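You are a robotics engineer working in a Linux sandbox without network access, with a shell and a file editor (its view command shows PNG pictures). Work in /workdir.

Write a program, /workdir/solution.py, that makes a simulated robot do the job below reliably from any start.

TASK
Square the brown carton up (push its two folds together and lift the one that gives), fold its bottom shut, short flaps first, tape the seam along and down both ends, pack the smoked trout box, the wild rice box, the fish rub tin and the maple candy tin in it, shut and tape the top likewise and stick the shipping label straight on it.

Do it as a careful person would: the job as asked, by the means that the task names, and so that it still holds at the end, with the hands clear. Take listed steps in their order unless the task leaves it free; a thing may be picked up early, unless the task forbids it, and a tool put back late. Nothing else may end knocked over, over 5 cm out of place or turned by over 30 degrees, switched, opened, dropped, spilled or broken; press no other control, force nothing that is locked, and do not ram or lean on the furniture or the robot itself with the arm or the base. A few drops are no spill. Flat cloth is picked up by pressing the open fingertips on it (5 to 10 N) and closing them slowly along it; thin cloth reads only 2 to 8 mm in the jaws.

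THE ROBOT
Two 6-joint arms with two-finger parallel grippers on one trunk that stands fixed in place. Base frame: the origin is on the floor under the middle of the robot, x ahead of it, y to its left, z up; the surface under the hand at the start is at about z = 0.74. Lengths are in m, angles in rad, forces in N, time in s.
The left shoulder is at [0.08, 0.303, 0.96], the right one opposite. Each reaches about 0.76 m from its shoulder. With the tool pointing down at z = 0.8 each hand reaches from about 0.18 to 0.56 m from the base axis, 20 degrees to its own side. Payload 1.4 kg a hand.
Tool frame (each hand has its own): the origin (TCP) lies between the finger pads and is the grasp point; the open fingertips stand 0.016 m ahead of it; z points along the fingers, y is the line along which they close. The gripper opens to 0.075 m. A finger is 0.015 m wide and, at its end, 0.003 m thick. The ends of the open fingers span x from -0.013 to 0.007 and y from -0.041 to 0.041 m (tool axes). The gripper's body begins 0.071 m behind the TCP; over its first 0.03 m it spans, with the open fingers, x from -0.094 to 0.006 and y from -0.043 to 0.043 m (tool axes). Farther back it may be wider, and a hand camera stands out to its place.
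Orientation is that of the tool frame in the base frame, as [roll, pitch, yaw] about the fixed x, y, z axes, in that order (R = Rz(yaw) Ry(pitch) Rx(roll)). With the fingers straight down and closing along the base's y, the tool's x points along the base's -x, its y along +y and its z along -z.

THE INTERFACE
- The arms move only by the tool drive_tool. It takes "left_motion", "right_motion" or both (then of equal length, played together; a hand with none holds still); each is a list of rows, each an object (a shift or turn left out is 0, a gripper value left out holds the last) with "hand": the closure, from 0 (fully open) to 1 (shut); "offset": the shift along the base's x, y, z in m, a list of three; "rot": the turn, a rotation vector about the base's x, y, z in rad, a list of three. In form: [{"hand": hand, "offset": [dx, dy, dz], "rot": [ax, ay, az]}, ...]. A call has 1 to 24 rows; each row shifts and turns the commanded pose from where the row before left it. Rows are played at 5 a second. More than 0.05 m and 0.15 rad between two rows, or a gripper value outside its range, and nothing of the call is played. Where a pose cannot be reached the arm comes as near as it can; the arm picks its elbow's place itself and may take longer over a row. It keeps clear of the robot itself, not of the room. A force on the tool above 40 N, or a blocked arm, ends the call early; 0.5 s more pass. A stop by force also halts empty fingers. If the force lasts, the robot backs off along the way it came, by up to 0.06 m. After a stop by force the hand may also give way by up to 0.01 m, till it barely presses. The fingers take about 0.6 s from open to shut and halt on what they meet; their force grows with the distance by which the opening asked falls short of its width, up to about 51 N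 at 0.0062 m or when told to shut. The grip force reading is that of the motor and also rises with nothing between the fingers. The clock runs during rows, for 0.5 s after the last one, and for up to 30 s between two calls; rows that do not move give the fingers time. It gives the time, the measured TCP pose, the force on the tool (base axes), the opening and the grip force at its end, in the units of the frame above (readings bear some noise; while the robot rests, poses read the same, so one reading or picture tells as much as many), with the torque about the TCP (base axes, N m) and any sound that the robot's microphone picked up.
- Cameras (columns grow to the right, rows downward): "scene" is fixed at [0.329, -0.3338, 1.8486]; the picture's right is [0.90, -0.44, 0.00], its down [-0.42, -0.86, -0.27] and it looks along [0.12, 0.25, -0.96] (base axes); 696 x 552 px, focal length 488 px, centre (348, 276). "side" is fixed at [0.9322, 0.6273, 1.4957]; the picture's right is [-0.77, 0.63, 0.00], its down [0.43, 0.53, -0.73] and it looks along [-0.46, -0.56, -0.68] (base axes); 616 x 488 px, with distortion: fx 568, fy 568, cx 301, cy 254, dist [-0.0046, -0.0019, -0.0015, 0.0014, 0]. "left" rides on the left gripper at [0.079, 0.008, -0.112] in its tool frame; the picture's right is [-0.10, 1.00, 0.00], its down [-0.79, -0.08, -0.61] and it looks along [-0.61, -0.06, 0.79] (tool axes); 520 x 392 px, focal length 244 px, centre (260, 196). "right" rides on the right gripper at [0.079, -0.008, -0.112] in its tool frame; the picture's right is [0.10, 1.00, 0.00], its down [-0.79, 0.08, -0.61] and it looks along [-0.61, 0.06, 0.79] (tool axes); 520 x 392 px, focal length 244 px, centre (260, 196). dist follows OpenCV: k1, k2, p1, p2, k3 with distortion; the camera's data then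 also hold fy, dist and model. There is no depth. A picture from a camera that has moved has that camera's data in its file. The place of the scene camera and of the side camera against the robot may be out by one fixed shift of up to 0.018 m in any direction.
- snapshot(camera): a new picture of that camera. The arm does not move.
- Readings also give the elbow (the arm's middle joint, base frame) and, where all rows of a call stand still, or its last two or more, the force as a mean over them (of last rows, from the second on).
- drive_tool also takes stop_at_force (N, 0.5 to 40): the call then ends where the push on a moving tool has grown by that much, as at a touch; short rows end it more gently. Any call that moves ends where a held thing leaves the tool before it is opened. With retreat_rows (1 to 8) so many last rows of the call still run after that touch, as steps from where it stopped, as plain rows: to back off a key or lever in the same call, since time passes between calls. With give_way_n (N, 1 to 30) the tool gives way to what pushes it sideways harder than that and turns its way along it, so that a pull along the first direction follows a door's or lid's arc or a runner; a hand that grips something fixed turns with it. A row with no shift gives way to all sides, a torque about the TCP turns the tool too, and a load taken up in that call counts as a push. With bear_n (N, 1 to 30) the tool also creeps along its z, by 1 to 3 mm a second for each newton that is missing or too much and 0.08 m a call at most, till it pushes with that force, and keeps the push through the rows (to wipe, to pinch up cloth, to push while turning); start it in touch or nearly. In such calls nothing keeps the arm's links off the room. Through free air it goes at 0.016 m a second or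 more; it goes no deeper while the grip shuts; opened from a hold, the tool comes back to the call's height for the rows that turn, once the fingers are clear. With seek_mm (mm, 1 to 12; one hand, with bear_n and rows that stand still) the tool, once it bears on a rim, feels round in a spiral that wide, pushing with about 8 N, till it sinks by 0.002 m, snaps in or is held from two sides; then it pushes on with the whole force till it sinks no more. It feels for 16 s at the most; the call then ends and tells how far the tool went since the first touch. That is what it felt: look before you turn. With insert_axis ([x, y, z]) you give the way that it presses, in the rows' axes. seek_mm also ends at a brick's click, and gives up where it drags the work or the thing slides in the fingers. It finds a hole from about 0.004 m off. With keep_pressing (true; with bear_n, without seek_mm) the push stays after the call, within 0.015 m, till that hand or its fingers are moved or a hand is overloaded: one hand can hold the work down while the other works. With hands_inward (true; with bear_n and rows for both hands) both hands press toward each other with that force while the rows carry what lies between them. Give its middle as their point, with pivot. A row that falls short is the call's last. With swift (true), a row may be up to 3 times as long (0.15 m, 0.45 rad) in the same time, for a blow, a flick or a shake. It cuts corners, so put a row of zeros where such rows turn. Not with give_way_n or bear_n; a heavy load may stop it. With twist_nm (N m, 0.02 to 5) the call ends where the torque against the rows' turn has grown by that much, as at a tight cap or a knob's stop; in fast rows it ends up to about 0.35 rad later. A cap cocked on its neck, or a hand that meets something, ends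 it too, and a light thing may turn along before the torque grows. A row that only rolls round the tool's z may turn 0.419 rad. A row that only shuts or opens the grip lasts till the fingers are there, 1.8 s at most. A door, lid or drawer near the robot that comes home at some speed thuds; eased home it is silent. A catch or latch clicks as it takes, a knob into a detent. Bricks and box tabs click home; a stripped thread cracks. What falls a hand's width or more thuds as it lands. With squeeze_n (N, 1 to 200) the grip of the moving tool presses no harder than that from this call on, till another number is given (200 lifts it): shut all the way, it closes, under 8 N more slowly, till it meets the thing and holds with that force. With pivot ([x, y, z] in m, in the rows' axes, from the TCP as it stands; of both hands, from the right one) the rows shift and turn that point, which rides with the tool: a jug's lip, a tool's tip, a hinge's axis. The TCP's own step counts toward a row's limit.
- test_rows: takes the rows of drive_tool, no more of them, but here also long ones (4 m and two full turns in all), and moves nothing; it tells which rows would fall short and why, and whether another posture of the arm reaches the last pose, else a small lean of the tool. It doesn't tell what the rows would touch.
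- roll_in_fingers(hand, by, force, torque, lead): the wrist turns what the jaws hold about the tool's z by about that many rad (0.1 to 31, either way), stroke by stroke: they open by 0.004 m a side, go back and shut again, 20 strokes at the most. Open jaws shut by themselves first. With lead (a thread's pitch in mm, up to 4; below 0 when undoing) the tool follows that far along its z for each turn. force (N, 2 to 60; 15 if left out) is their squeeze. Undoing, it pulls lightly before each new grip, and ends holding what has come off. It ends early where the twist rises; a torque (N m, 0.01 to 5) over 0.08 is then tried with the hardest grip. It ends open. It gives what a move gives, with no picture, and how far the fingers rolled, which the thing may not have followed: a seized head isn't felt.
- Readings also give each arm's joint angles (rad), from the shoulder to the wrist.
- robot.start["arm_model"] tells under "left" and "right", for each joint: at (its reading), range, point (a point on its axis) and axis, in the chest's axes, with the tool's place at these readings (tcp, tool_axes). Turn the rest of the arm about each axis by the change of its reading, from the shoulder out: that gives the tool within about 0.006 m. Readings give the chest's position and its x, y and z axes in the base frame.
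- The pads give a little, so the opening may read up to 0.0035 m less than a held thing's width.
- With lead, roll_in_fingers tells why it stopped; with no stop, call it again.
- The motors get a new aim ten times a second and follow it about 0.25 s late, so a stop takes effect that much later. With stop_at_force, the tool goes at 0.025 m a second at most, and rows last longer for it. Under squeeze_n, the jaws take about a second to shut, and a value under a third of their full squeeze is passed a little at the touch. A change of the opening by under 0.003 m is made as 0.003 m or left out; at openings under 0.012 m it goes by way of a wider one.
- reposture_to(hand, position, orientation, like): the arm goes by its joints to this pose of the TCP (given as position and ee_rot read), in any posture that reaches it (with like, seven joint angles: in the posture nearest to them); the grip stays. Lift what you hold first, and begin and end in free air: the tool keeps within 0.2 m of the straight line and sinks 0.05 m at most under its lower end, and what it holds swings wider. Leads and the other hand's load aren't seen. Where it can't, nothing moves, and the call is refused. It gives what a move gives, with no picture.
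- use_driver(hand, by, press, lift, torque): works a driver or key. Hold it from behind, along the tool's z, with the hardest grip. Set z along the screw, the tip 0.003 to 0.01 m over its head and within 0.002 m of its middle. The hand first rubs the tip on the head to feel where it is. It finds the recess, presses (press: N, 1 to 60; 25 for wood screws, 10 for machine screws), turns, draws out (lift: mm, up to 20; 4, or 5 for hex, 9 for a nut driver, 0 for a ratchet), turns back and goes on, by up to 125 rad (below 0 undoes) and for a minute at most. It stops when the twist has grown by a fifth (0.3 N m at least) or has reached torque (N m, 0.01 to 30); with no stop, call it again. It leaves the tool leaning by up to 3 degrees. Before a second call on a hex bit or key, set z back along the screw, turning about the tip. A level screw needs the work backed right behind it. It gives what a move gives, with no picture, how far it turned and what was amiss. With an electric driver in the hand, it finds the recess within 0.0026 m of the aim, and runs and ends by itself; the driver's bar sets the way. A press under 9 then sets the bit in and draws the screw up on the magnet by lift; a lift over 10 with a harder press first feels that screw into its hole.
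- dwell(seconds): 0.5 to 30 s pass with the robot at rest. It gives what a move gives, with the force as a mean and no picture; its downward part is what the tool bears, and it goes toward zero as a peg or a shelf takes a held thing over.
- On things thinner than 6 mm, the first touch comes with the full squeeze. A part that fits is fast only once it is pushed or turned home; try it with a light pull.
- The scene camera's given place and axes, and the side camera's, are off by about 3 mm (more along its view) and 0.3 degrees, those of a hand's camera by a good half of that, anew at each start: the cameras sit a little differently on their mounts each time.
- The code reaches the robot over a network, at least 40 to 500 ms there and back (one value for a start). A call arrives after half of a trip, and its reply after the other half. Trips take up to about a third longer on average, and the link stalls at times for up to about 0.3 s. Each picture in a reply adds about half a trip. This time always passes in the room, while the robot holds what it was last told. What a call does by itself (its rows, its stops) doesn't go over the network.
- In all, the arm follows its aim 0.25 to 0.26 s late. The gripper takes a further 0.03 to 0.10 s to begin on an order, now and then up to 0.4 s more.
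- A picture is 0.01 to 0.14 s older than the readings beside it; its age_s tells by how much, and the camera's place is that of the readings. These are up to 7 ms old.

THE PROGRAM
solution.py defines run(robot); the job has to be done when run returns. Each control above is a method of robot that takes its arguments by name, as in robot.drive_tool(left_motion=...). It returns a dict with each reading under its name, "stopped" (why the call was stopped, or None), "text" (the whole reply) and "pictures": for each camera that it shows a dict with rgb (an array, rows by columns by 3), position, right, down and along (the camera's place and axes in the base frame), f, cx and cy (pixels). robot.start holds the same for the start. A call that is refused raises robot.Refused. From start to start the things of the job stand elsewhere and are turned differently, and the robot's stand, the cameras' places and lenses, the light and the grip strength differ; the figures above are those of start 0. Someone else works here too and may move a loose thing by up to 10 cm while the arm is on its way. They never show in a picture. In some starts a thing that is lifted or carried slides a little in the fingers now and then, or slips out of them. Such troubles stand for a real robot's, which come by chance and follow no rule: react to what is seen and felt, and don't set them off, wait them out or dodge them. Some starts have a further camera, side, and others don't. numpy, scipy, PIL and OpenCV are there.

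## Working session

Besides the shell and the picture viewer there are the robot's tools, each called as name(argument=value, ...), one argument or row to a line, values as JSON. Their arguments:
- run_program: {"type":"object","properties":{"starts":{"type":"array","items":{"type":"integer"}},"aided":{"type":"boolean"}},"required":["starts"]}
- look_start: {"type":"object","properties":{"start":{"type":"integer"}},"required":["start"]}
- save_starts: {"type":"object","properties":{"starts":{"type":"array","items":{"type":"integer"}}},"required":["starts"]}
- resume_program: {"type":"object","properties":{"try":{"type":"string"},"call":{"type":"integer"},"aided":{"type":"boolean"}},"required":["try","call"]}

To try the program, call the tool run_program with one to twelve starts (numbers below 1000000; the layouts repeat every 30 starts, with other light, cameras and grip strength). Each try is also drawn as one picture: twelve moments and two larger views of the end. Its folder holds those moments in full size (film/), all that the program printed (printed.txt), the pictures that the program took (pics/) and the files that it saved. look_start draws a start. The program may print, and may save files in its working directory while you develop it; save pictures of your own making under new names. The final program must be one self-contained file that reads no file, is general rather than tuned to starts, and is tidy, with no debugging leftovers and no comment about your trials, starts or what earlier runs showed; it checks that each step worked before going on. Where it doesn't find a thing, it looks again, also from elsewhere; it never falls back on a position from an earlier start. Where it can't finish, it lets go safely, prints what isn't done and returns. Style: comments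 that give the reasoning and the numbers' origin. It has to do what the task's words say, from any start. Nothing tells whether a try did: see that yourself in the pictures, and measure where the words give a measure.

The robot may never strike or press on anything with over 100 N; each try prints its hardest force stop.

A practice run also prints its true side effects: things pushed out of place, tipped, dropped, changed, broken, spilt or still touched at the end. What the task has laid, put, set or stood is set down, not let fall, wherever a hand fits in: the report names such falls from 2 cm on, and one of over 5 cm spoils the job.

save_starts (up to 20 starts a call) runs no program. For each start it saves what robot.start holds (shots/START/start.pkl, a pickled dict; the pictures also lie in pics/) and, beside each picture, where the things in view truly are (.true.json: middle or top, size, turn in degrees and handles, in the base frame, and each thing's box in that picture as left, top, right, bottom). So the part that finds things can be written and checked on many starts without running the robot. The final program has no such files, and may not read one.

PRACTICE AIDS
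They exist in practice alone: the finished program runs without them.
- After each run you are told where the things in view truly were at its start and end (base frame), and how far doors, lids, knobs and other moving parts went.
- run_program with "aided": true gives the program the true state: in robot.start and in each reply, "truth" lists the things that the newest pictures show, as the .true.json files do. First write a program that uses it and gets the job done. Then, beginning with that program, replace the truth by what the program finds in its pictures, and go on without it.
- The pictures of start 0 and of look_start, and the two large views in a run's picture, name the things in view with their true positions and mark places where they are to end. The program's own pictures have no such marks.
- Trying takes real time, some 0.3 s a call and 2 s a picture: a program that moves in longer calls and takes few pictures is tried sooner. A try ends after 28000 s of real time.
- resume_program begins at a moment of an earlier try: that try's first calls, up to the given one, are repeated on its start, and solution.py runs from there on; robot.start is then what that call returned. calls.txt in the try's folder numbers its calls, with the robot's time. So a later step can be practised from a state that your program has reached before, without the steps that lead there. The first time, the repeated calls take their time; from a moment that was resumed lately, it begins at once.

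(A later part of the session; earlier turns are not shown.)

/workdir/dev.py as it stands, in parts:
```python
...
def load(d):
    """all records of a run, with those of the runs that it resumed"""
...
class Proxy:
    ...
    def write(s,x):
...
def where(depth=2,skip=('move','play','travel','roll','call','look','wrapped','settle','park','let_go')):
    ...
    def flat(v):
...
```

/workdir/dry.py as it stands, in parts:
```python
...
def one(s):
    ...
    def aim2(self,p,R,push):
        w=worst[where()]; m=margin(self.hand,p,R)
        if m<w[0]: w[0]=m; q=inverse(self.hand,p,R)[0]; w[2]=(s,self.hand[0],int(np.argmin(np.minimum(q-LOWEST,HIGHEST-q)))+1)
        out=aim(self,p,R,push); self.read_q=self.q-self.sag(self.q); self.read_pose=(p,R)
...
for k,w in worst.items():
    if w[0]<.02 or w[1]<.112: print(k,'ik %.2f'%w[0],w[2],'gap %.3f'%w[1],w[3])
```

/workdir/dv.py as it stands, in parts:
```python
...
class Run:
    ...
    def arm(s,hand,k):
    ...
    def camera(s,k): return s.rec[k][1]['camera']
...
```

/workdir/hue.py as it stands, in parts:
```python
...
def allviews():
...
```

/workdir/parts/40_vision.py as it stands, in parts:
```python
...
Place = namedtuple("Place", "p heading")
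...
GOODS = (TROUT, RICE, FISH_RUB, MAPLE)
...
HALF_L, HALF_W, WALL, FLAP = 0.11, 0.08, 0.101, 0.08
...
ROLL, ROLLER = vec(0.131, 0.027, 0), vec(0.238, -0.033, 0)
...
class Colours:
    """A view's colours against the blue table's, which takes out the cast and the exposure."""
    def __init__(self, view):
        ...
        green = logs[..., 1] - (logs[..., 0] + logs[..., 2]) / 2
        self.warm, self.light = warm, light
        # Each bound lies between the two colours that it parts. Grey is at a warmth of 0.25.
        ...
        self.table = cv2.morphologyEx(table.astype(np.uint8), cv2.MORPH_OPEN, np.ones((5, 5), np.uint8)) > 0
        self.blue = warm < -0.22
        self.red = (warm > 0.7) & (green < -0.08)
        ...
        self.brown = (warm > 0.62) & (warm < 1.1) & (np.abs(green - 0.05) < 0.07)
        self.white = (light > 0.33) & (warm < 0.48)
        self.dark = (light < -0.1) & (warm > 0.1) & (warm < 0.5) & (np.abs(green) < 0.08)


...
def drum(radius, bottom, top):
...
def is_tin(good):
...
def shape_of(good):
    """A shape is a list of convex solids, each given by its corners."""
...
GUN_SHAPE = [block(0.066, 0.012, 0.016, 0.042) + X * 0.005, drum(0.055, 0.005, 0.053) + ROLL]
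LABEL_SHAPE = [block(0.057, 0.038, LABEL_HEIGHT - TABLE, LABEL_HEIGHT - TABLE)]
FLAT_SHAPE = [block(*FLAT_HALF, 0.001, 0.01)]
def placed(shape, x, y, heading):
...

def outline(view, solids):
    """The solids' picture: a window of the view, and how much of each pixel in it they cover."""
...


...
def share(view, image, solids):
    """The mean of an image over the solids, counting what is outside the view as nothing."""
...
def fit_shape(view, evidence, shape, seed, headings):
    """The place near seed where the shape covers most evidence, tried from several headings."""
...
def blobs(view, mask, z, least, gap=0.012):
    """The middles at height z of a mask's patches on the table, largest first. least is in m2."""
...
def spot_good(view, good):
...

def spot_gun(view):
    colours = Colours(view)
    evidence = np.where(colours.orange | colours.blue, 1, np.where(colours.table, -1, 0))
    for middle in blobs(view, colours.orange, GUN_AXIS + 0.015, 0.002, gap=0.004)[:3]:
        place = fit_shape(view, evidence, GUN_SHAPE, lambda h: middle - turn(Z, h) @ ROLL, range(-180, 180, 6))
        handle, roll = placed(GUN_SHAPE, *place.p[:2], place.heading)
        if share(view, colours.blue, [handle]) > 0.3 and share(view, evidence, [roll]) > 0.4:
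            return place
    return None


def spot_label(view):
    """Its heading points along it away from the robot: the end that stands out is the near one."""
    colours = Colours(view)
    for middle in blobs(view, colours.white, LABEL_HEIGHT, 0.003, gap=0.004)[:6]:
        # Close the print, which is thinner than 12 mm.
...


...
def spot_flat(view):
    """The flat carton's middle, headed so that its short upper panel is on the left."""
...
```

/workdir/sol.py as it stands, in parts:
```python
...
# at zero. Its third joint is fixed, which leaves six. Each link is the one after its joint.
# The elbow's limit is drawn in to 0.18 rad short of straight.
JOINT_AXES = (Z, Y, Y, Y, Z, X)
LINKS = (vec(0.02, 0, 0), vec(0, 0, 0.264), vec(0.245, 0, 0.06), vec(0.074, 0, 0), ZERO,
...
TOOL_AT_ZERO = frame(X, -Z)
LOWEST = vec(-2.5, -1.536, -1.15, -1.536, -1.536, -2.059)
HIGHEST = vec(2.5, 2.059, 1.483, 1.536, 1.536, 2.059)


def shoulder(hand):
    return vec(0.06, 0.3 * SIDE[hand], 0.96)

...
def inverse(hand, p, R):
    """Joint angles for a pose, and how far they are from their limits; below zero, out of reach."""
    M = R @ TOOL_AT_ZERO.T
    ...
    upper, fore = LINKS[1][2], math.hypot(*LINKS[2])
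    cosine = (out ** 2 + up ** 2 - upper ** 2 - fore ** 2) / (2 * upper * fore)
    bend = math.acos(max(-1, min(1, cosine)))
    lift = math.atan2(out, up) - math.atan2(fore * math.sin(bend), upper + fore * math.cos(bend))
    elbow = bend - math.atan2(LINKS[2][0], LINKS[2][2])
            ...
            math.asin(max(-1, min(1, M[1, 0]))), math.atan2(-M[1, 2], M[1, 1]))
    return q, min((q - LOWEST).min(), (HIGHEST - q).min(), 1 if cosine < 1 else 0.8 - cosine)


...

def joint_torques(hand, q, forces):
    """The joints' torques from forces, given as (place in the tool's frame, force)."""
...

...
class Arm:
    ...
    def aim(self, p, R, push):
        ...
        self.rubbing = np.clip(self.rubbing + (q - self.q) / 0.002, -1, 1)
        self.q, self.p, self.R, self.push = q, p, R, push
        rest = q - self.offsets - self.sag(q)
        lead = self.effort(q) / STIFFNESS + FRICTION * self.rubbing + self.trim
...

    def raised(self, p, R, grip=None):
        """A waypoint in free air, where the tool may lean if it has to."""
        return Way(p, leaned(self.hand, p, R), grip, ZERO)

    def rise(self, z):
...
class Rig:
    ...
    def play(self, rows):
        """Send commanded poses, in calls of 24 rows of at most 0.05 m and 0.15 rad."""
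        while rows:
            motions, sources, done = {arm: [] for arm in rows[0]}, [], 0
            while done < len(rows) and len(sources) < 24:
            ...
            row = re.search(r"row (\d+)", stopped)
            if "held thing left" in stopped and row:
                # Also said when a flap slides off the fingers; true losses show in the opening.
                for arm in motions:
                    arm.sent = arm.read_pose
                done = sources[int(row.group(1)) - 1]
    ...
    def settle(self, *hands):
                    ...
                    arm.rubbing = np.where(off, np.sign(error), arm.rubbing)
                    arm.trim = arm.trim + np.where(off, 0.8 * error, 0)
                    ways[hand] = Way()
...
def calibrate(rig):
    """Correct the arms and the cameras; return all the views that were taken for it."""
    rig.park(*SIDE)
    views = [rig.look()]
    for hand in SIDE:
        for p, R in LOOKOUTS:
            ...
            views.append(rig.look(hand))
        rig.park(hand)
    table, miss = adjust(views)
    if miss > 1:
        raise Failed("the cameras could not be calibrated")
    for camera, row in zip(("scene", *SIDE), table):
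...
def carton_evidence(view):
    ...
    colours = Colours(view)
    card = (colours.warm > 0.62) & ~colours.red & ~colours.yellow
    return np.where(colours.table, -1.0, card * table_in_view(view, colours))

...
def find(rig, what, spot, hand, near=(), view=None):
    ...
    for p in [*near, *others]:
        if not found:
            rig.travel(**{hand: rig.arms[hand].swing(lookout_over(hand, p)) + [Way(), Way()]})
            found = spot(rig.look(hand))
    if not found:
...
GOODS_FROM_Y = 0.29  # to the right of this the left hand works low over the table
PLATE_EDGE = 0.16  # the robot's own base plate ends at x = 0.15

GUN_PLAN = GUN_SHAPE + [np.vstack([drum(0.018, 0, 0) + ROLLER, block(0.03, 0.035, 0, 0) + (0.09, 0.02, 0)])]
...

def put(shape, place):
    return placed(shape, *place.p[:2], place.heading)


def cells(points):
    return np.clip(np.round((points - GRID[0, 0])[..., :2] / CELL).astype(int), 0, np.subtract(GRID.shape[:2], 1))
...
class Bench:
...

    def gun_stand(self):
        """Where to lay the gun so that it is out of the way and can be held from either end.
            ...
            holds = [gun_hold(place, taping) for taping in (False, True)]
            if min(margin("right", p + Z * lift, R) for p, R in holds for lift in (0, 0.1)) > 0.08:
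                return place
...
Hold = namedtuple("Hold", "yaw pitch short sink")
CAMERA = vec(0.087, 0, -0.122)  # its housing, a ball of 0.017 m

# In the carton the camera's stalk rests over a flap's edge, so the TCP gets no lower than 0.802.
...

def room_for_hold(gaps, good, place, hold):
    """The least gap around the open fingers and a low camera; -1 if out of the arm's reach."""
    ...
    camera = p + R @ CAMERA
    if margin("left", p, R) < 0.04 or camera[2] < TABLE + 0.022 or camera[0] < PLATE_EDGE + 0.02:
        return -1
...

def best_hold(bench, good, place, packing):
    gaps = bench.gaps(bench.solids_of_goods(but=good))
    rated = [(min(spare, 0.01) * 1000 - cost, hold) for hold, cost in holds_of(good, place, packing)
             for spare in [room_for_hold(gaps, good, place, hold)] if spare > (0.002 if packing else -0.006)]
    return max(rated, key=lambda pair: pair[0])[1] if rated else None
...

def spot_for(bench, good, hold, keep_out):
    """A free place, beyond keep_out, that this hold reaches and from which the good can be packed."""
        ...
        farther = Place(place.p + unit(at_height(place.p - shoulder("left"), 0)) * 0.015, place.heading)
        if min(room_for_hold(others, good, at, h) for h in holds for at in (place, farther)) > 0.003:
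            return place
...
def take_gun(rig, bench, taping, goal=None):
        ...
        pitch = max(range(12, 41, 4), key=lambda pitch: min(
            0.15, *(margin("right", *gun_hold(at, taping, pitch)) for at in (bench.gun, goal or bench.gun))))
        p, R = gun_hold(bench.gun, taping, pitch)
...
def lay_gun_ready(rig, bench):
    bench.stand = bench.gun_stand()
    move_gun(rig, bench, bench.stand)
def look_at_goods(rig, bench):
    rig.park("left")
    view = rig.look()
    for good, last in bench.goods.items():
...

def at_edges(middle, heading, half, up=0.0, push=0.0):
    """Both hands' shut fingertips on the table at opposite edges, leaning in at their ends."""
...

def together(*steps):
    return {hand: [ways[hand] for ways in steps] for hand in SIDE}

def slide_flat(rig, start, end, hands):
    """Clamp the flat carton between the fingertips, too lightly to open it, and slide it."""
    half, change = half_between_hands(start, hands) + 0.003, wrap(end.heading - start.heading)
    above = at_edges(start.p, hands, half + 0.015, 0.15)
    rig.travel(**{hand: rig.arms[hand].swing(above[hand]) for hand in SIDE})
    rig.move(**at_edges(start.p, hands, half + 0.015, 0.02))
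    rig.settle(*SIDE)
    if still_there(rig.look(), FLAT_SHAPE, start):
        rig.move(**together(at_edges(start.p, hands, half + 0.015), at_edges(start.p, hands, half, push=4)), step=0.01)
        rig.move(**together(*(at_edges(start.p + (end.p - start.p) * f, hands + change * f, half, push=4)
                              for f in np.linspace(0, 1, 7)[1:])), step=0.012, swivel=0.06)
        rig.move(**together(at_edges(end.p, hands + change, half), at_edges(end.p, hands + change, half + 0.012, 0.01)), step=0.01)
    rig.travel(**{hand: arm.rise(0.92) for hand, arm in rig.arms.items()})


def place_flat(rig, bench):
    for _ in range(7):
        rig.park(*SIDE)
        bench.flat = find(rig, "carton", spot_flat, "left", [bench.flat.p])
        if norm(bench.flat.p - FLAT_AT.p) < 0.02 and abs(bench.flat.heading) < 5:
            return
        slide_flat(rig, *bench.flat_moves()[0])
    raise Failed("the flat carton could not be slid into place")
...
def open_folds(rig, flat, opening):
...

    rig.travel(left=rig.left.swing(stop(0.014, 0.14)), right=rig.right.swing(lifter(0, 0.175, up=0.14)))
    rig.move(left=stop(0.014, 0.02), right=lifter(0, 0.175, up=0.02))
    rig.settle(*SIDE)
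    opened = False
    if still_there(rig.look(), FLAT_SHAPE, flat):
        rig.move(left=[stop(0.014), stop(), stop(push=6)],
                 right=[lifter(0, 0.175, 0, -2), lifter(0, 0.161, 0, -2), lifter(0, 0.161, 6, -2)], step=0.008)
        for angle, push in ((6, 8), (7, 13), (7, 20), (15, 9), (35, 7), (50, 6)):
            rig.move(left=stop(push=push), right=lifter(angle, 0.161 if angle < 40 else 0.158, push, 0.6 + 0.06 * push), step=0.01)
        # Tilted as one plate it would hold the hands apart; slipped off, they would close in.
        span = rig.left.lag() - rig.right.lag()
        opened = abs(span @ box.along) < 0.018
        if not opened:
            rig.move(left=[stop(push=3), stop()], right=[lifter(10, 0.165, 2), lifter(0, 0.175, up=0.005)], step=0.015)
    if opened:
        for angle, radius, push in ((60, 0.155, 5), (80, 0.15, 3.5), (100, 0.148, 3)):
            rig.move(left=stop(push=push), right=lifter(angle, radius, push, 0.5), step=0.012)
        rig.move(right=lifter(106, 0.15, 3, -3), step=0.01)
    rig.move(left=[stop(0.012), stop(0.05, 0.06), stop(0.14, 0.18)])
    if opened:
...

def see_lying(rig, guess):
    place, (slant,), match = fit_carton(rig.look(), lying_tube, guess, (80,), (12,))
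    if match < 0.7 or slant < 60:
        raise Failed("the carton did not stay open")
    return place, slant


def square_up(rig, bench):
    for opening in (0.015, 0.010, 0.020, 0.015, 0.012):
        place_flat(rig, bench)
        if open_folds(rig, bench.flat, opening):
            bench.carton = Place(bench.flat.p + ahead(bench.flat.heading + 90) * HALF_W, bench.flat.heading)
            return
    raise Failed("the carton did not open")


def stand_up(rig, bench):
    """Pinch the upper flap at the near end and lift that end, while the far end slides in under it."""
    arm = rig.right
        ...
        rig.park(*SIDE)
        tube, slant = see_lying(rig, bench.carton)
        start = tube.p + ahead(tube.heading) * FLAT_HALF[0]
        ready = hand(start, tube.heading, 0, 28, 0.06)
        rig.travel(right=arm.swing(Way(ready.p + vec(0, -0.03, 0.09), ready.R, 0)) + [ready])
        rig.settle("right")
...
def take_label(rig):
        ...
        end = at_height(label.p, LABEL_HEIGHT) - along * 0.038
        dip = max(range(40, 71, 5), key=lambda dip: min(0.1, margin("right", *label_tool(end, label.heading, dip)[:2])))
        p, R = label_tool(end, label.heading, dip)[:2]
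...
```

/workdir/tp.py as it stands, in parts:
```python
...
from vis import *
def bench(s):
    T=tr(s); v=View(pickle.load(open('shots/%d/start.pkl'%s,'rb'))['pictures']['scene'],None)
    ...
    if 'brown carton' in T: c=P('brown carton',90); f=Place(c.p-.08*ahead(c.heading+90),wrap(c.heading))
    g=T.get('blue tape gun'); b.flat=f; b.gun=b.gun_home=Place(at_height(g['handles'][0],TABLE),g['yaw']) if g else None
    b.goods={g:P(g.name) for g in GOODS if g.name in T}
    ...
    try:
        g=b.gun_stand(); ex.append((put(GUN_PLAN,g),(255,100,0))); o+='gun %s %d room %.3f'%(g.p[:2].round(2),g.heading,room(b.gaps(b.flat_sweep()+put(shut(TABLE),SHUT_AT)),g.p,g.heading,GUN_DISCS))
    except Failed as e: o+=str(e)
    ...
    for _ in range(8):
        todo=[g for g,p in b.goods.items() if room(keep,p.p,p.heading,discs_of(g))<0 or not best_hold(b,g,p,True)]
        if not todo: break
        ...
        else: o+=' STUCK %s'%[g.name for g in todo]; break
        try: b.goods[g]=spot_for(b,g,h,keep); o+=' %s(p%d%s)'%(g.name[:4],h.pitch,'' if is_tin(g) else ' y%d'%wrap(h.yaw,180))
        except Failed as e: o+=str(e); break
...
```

```bash
cd /workdir && cat > ed.py <<'E'
# edit helper: rep('file prefix', old, new)
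import glob
def rep(f,old,new,count=1):
    p=glob.glob('/workdir/parts/%s*'%f)[0]; s=open(p).read()
    assert s.count(old)>=1,('missing',f,old[:70])
    assert count!=1 or s.count(old)==1,('many',f,old[:70])
    open(p,'w').write(s.replace(old,new))
def between(f,a,b,new):
    """replace from the start of a up to the start of b"""
    p=glob.glob('/workdir/parts/%s*'%f)[0]; s=open(p).read(); i=s.index(a); j=s.index(b,i) if b else len(s)
    open(p,'w').write(s[:i]+new+s[j:])
E
./py - <<'E'
from ed import *
rep('10',"# The elbow's limit is drawn in to 0.18 rad short of straight.\n","")
rep('10',"LOWEST = vec(-2.5, -1.536, -1.15, -1.536, -1.536, -2.059)","LOWEST = vec(-2.5, -1.536, -1.536, -1.536, -1.536, -2.059)")
rep('10',"HIGHEST = vec(2.5, 2.059, 1.483, 1.536, 1.536, 2.059)\n","""HIGHEST = vec(2.5, 2.059, 1.483, 1.536, 1.536, 2.059)
STRETCH = 0.514  # from shoulder to wrist, with the elbow 0.2 rad short of straight
CAMERA = vec(0.087, 0, -0.122)  # in the tool frame: its housing, a ball of 0.017 m
PLATE_EDGE = 0.16  # the plate that bears the arms ends here; it spans y = +-0.45 at z = 0.85
""")
rep('10','"""Joint angles for a pose, and how far they are from their limits; below zero, out of reach."""','"""Joint angles for a pose, or for the nearest at full stretch; and the reach that is to spare."""')
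rep('10',"""    cosine = (out ** 2 + up ** 2 - upper ** 2 - fore ** 2) / (2 * upper * fore)
    bend = math.acos(max(-1, min(1, cosine)))
""","""    distance = math.hypot(out, up)
    bend = math.acos(max(-1, (min(distance, STRETCH) ** 2 - upper ** 2 - fore ** 2) / (2 * upper * fore)))
""")
between('10',"    return q, min((q - LOWEST)","def joint_torques","    return q, STRETCH - distance\n\n\n")
rep('20','''    def raised(self, p, R, grip=None):
        """A waypoint in free air, where the tool may lean if it has to."""
        return Way(p, leaned(self.hand, p, R), grip, ZERO)
''','''    def margin(self, p, R):
        """How far a pose is from the arm's limits, in rad; 0.01 m counts as 0.08 rad."""
        q, spare = inverse(self.hand, p - self.shift, R)
        x, y, z = p + R @ CAMERA
        clear = max(x - PLATE_EDGE - 0.015, abs(y) - 0.47, z - 1.04)  # of the plate and the shoulder
        return min((q - self.offsets - LOWEST).min(), (HIGHEST - q + self.offsets).min(), 8 * spare, 8 * clear)

    def leaned(self, p, R):
        """R, leaned away from the shoulder by as little as it takes to reach p with ease."""
        axis = np.cross(unit(at_height(p - shoulder(self.hand), 0)), Z)
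        return max((turn(axis, lean) @ R for lean in range(0, 62, 2)), key=lambda Q: min(self.margin(p, Q), 0.12))

    def raised(self, p, R, grip=None):
        """A waypoint in free air, where the tool may lean if it has to."""
        return Way(p, self.leaned(p, R), grip, ZERO)
''')
rep('20',"""        self.q, self.p, self.R, self.push = q, p, R, push
""","""        self.trim = self.trim * math.exp(-norm(q - self.q) / 0.8)  # it holds near where it was found
        self.q, self.p, self.R, self.push = q, p, R, push
""")
rep('20',"arm.trim = arm.trim + np.where(off, 0.8 * error, 0)","arm.trim = np.clip(arm.trim + np.where(off, 0.8 * error, 0), -0.04, 0.04)")
rep('20','''0.15 rad."""
        while rows:''','''0.15 rad."""
        jolts = 0
        while rows:''')
between('20','            if "held thing left" in stopped and row:','                for arm in motions:\n                    arm.sent','''            jolts += "passed its limit" in stopped
            # A held thing "leaves" when a flap slides off the fingers, too; true losses show in
            # the opening. And arms this soft reach the force limit only in the jolt of a touch.
            if row and ("held thing left" in stopped or "passed its limit" in stopped and jolts == 1):
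''')
rep('50',"PLATE_EDGE = 0.16  # the robot's own base plate ends at x = 0.15\n","")
rep('50',"CAMERA = vec(0.087, 0, -0.122)  # its housing, a ball of 0.017 m\n","")
rep('50',"def gun_stand(self):","def gun_stand(self, arm):")
rep('50','margin("right", p + Z * lift, R) for p, R in holds for lift in (0, 0.1)) > 0.08','arm.margin(p + Z * lift, R) for p, R in holds for lift in (0, 0.1)) > 0.06')
rep('50',"def room_for_hold(gaps,","def room_for_hold(arm, gaps,")
rep('50','if margin("left", p, R) < 0.04 or camera[2] < TABLE + 0.022 or camera[0] < PLATE_EDGE + 0.02:','if arm.margin(p, R) < 0.04 or camera[2] < TABLE + 0.022:')
rep('50',"def best_hold(bench,","def best_hold(arm, bench,")
rep('50',"[room_for_hold(gaps,","[room_for_hold(arm, gaps,")
rep('50',"def spot_for(bench,","def spot_for(arm, bench,")
rep('50',"min(room_for_hold(others,","min(room_for_hold(arm, others,")
rep('60','margin("right", *gun_hold','arm.margin(*gun_hold')
rep('60',"bench.gun_stand()","bench.gun_stand(rig.right)")
rep('60',"best_hold(bench,","best_hold(rig.left, bench,",2)
rep('60',"spot_for(bench,","spot_for(rig.left, bench,")
rep('85',"best_hold(bench,","best_hold(rig.left, bench,")
rep('88','margin("right", *label_tool','arm.margin(*label_tool')
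rep('60','''    rig.park("left")
    view = rig.look()''','''    rig.park(*SIDE)
    view = rig.look()''')
rep('45','''    if not found:
        raise Failed(f"the {what} is nowhere to be seen")
''','''    rig.park(hand)
    if not found:
        raise Failed(f"the {what} is nowhere to be seen")
''')
between('60','def at_edges','def together','''def at_edges(rig, middle, heading, half, forward_by, up=0.0, push=0.0):
    """Both hands' shut fingers upright at opposite edges. Their tips stay just off the table."""
    ways = {}
    for hand, side in SIDE.items():
        out = ahead(heading + 90) * side
        p = middle + ahead(heading) * forward_by + out * half + Z * (0.004 + up)
        R = down(heading, 0, -8 * side)
        R = rig.arms[hand].leaned(tip_at(p, R), R)
        ways[hand] = Way(tip_at(p, R, 0.002), R, 1, -out * push)
    return ways


''')
between('60','def slide_flat','def place_flat','''def slide_flat(rig, start, end, hands):
    """Clamp the flat carton between the fingertips, too lightly to open it, and slide it."""
    half, change = half_between_hands(start, hands) + 0.003, wrap(end.heading - start.heading)
    # The hands' cameras point at the robot, so the fingers keep 0.3 m from it as far as they can.
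    nearest = min(start.p[0] - half * abs(ahead(hands)[1]), end.p[0] - half * abs(ahead(hands + change)[1]))
    forward_by = np.clip(0.3 - nearest, 0, 0.08)

    def fingers(f, gap=0.0, up=0.0, push=0.0):
        return at_edges(rig, start.p + (end.p - start.p) * f, hands + change * f, half + gap, forward_by, up, push)

    above = fingers(0, 0.015, 0.15)
    rig.travel(**{hand: rig.arms[hand].swing(above[hand]) for hand in SIDE})
    rig.move(**fingers(0, 0.015, 0.015))
    rig.settle(*SIDE)
    if still_there(rig.look(), FLAT_SHAPE, start):
        rig.move(**together(fingers(0, 0.012), fingers(0), fingers(0, push=2), fingers(0, push=4)), step=0.005)
        rig.move(**together(*(fingers(f, push=4) for f in np.linspace(0, 1, 7)[1:])), step=0.012, swivel=0.06)
        rig.move(**together(fingers(1), fingers(1, 0.012, 0.01)), step=0.01)
    rig.travel(**{hand: arm.rise(0.92) for hand, arm in rig.arms.items()})


''')
between('70','    rig.travel(left=rig.left.swing(stop(0.014, 0.14))','    if opened:\n        for angle, radius','''    rig.travel(left=rig.left.swing(stop(0.014, 0.14)), right=rig.right.swing(lifter(0, 0.175, up=0.14)))
    rig.move(left=stop(0.008, 0.018), right=lifter(0, 0.172, up=0.018))
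    rig.settle(*SIDE)
    opened = False
    if still_there(rig.look(), FLAT_SHAPE, flat):
        # A leaning fingertip judders when it slides on the table. So both close in above it, and
        # the right one brings the carton up to the left one.
        rig.move(left=[stop(0.003, 0.004), stop(0.001, 0.001), stop(0.001), stop(0.001), stop(0.001, push=1), stop(push=6)],
                 right=[lifter(0, 0.167, up=0.004), lifter(0, 0.163, up=0.001), lifter(0, 0.161, 0, -1),
                        lifter(0, 0.159, 1, -1), lifter(0, 0.159, 3, -1), lifter(0, 0.161, 6, -1)], step=0.004)
        for angle, push in ((6, 8), (7, 13), (7, 20), (15, 9), (35, 7), (50, 6)):
            if push < 20 or rig.right.lag()[2] < 0.006:  # no harder, once the fold rises by itself
                rig.move(left=stop(push=push), right=lifter(angle, 0.161 if angle < 40 else 0.158, push, 0.6 + 0.06 * push), step=0.01)
        # Tilted as one plate, it would hold the hands 0.04 m farther apart.
        opened = (rig.left.lag() - rig.right.lag()) @ box.along < 0.012
        if not opened:
            rig.move(left=[stop(push=3), stop()], right=[lifter(10, 0.165, 2), lifter(0, 0.175, up=0.005)], step=0.015)
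''')
rep('70','rig.move(left=[stop(0.012), stop(0.05, 0.06), stop(0.14, 0.18)])','rig.move(left=[stop(0.012, 0.004), stop(0.05, 0.06), stop(0.14, 0.18)])')
between('70','def see_lying','def stand_up','''def see_lying(rig, guess):
    """The opened carton's place and the slant of its short walls; no place if it fell flat again."""
    rig.park(*SIDE)
    place, (slant,), match = fit_carton(rig.look(), lying_tube, guess, (80,), (12,))
    return place if match > 0.7 and slant > 60 else None, slant


def square_up(rig, bench):
    for opening in (0.015, 0.015, 0.010, 0.020, 0.012):
        place_flat(rig, bench)
        if open_folds(rig, bench.flat, opening):
            bench.carton, _ = see_lying(rig, Place(bench.flat.p + ahead(bench.flat.heading + 90) * HALF_W, bench.flat.heading))
            if bench.carton:
                return
    raise Failed("the carton did not open")


''')
rep('70','''        rig.park(*SIDE)
        tube, slant = see_lying(rig, bench.carton)
''','''        tube, slant = see_lying(rig, bench.carton)
        if not tube:
            raise Failed("the carton did not stay open")
''')
between('40','        self.blue = warm < -0.22','        self.white =','''        # Glare pales a colour but leaves its hue: red is at 5 degrees, the tape roll 30, the
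        # carton 33, yellow 45, green 123 and blue -142. The table has a fullness of 0.22.
        r, g, b = np.moveaxis(np.exp(logs + vec(-0.125, 0, 0.125)), -1, 0)
        hue = np.degrees(np.arctan2(math.sqrt(3) * (g - b), 2 * r - g - b))
        full = 1 - np.minimum(np.minimum(r, g), b) / np.maximum(np.maximum(r, g), b)
        self.blue = (np.abs(hue + 142) < 20) & (full > 0.33)
        self.red = (np.abs(hue) < 17) & (full > 0.35)
        self.green = (np.abs(hue - 120) < 45) & (full > 0.12) & (light > -1.1)
        self.yellow = (np.abs(hue - 50) < 10) & (full > 0.5)
        self.tan = (np.abs(hue - 30) < 10) & (full > 0.28)
        self.orange = self.tan & (full > 0.56)
        self.brown = self.tan & ~self.orange
''')
between('40','def spot_gun','def spot_label','''def spot_gun(view):
    """By the blue hub in its roll of tape, and the blue handle beside that."""
    colours = Colours(view)
    evidence = np.where(colours.orange | colours.blue, 1, np.where(colours.table, -1, np.where(colours.brown, 0, 0.3)))
    for middle in blobs(view, colours.blue, TABLE + 0.055, 0.0008, gap=0.002)[:5]:
        if share(view, colours.tan, placed([drum(0.052, 0.053, 0.053)], *middle[:2], 0)) > 0.2:
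            place = fit_shape(view, evidence, GUN_SHAPE, lambda h: middle - turn(Z, h) @ ROLL, range(-180, 180, 6))
            handle, roll = put(GUN_SHAPE, place)
            if (share(view, colours.blue, [handle]) > 0.15 and share(view, colours.table, [handle]) < 0.25
                    and share(view, colours.tan | colours.blue, [roll]) > 0.6):
                return place
    return None


''')
rep('45',"    card = (colours.warm > 0.62) & ~colours.red & ~colours.yellow\n","")
rep('45',"card * table_in_view","colours.tan * table_in_view")
rep('40',"self.warm, self.light = warm, light","self.light = light")
rep('50','''def put(shape, place):
    return placed(shape, *place.p[:2], place.heading)


''','')
rep('40','def outline(view','''def put(shape, place):
    return placed(shape, *place.p[:2], place.heading)


def outline(view''')
import re
p='/workdir/parts/40_vision.py'; s=open(p).read(); h,t=s.split('def outline(view',1)
t=re.sub(r'placed\((shape|FLAT_SHAPE|\[shape\[0\] \* \(1.7, 1.7, 1\)\]|\[LABEL_SHAPE\[0\] \* \(k, k, 1\)\]), \*place.p\[:2\], place.heading\)',r'put(\1, place)',t); open(p,'w').write(h+'def outline(view'+t)
E
./mk; cat > tv2.py <<'E'
from hue import *
import collections
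def test(n,v,T,only=''):
    o=''
    def cmp(k,pl,p,h,per,so):
        if pl is None:
            c=Colours(v); hid=share(v,(c.dark|c.white|(c.light<-.7))*1.,so); inn=share(v,np.ones(c.light.shape),so)
            N[k+'none']+=1; return '' if inn<.9 or hid>.5 else ' %s none(hid %.1f)'%(k,hid)
        e=(pl.p-p)[:2]*1e3; a=wrap(pl.heading-h,per) if per else 0; N[k]+=1
        return ' %s %d,%d,%d'%(k,*e.round(),round(a)) if norm(e)>7 or abs(a)>3 else ''
    for g in GOODS:
        t=T.get(g.name)
        if t: o+=cmp(g.name[0],spot_good(v,g),vec(*t['centre']),t['yaw'],0 if is_tin(g) else 180,placed(shape_of(g),*t['centre'][:2],t['yaw']))
        elif spot_good(v,g): o+=' FALSE '+g.name
    t=T.get('blue tape gun')
    if t: o+=cmp('G',spot_gun(v),vec(*t['handles'][0]),t['yaw'],360,placed(GUN_SHAPE,*t['handles'][0][:2],t['yaw']))
    elif spot_gun(v): o+=' FALSE gun'
    t=T.get('brown carton')
    if t and not v.hand: c=vec(*t['centre'])-.08*ahead(t['yaw']+180); o+=cmp('C',spot_flat(v),c,t['yaw']+90,360,placed(FLAT_SHAPE,*c[:2],t['yaw']+90))
    if o: print(n,o)
N=collections.Counter()
for n,v,T in allviews(): test(n,v,T)
print(dict(N))
E
timeout 550 ./py tv2.py
```

```text
s0  w 0,2,-4
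s3  C none(hid 0.2)
s4  FALSE gun
s5  s 1,-11,6
s7  FALSE gun
s9  FALSE gun
s12  s 8,-8,5 FALSE gun
s17  FALSE gun
s18  C 0,-1,-180
s19  G none(hid 0.5)
s27  FALSE gun
81_0:44s  FALSE gun
81_0:47s  FALSE gun
81_0:65r  m -4,-7,0 G 0,-9,0
81_0:67s  G none(hid 0.3)
81_2:59s  G -3,-7,0
81_2:60s  G -3,-7,-1
81_2:65l  G none(hid 0.4)
81_2:75s  G -3,-7,0
81_8:43s  FALSE gun
81_8:44s  FALSE gun
81_8:46r  G 133,8,160
81_8:60l  m -7,1,0
81_14:43s  FALSE gun
81_14:44s  FALSE gun
81_14:57s  G -5,-5,0
81_14:58s  G -5,-5,0
81_14:60l  f -9,1,0
81_14:74s  G -5,-6,0
81_19:43s  FALSE gun
81_19:44s  FALSE gun
81_21:43s  FALSE gun
81_21:44s  FALSE gun
81_21:49r  f -19,-37,0
81_21:83l  f -8,-2,0
{'s': 58, 'w': 61, 'f': 65, 'm': 62, 'G': 42, 'C': 47, 'wnone': 17, 'fnone': 13, 'Gnone': 14, 'Cnone': 1, 'mnone': 16, 'snone': 20}
```

```bash
cd /workdir && python3 - <<'E'
s=open('tp.py').read()
s=s.replace("b.gun_stand()","b.gun_stand(AR)").replace("best_hold(b,","best_hold(AL,b,").replace("spot_for(b,","spot_for(AL,b,").replace("c.warm","(np.log(v.rgb[...,0]+8.)-np.log(v.rgb[...,2]+8.)+.27)")
s=s.replace("def bench(s):","st0=pickle.load(open('shots/0/start.pkl','rb')); AL,AR=Arm('left',st0),Arm('right',st0)\ndef bench(s):")
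s=s.replace("if g else None","if g else spot_gun(v)").replace("room(keep,p.p,p.heading,discs_of(g))<0","room(keep,p.p,p.heading,discs_of(g))<-.005")
open('tp.py','w').write(s)
s=open('dry.py').read()
s=s.replace("m=margin(self.hand,p,R)","m=self.margin(p,R)").replace("q=inverse(self.hand,p,R)[0]; w[2]=(s,self.hand[0],int(np.argmin(np.minimum(q-LOWEST,HIGHEST-q)))+1)","q,sp=inverse(self.hand,p,R); k=np.minimum(q-LOWEST,HIGHEST-q); w[2]=(s,self.hand[0],int(np.argmin(k))+1 if k.min()<m+1e-6 else 'reach' if 8*sp<m+1e-6 else 'cam')")
s=s.replace("w[0]<.02","w[0]<-.001")
open('dry.py','w').write(s)
E
timeout 500 ./py tp.py | cut -c1-150
```

```text
0 gun [ 0.26 -0.24] -85 room 0.026 smok(p0 y0) mapl(p0) 0.6s
1 gun [ 0.54 -0.32] -70 room 0.022 smok(p0 y0) wild(p0 y0) fish(p8) mapl(p0) 0.8s
2 gun [ 0.27 -0.25] -80 room 0.028 smok(p0 y0) fish(p0) mapl(p16) 0.7s
3 gun [ 0.27 -0.25] -85 room 0.025 fish(p12) 0.4s
4 gun [ 0.27 -0.25] -70 room 0.035 wild(p24 y0) fish(p32) 0.4s
5 gun [ 0.24 -0.18] -80 room 0.022 smok(p0 y0) fish(p0) mapl(p0) 0.5s
6 gun [ 0.5  -0.33] -80 room 0.026 wild(p0 y0) 0.4s
7 gun [ 0.26 -0.25] -85 room 0.029 wild(p20 y0) fish(p0) mapl(p0) 0.6s
8 gun [ 0.46 -0.37] -80 room 0.026 wild(p0 y0) fish(p0) mapl(p0) 0.6s
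9 gun [ 0.35 -0.45] -95 room 0.011 wild(p48 y-35) fish(p0) 0.6s
10 gun [ 0.52 -0.32] -70 room 0.029 wild(p0 y0) fish(p20) mapl(p24) 0.5s
11 gun [ 0.54 -0.4 ] -80 room 0.019 smok(p0 y0) wild(p0 y0) fish(p32) mapl(p28) 0.7s
12 gun [ 0.26 -0.25] -85 room 0.026 wild(p20 y0) mapl(p0) 0.4s
13 gun [ 0.23 -0.19] -90 room 0.026 smok(p0 y0) mapl(p0) 0.4s
14 gun [ 0.35 -0.36] -80 room 0.028 smok(p0 y0) wild(p0 y0) fish(p48) mapl(p56) 0.7s
15 gun [ 0.27 -0.25] -85 room 0.025 smok(p0 y0) 0.3s
16 gun [ 0.26 -0.4 ] -95 room 0.025 smok(p0 y0) wild(p0 y0) 0.5s
17 gun [ 0.27 -0.26] -75 room 0.029 smok(p0 y0) wild(p0 y0) fish(p24) mapl(p20) 0.6s
18 gun [ 0.27 -0.25] -80 room 0.028 smok(p0 y0) wild(p0 y0) fish(p0) mapl(p0) 0.7s
19 gun [ 0.27 -0.27] -95 room 0.031 fish(p0) 0.3s
20 gun [ 0.26 -0.21] -80 room 0.026 smok(p0 y0) mapl(p0) 0.4s
21 gun [ 0.27 -0.19] -65 room 0.012 wild(p20 y0) fish(p32) 0.5s
22 gun [ 0.24 -0.34] -90 room 0.026 0.2s
23 gun [ 0.49 -0.33] -80 room 0.026 wild(p0 y0) mapl(p16) 0.5s
24 gun [ 0.48 -0.33] -75 room 0.028 smok(p0 y0) fish(p24) mapl(p0) 0.5s
25 gun [ 0.24 -0.25] -65 room 0.026 smok(p0 y0) wild(p0 y0) mapl(p24) 0.5s
26 gun [ 0.27 -0.25] -75 room 0.032 fish(p0) mapl(p0) 0.4s
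27 gun [ 0.27 -0.25] -70 room 0.035 smok(p0 y0) wild(p36 y0) fish(p20) 0.5s
28 gun [ 0.3  -0.32] -75 room 0.026 smok(p0 y0) wild(p0 y0) fish(p48) mapl(p0) 0.7s
29 gun [ 0.36 -0.34] -80 room 0.027 mapl(p32) 0.2s
```

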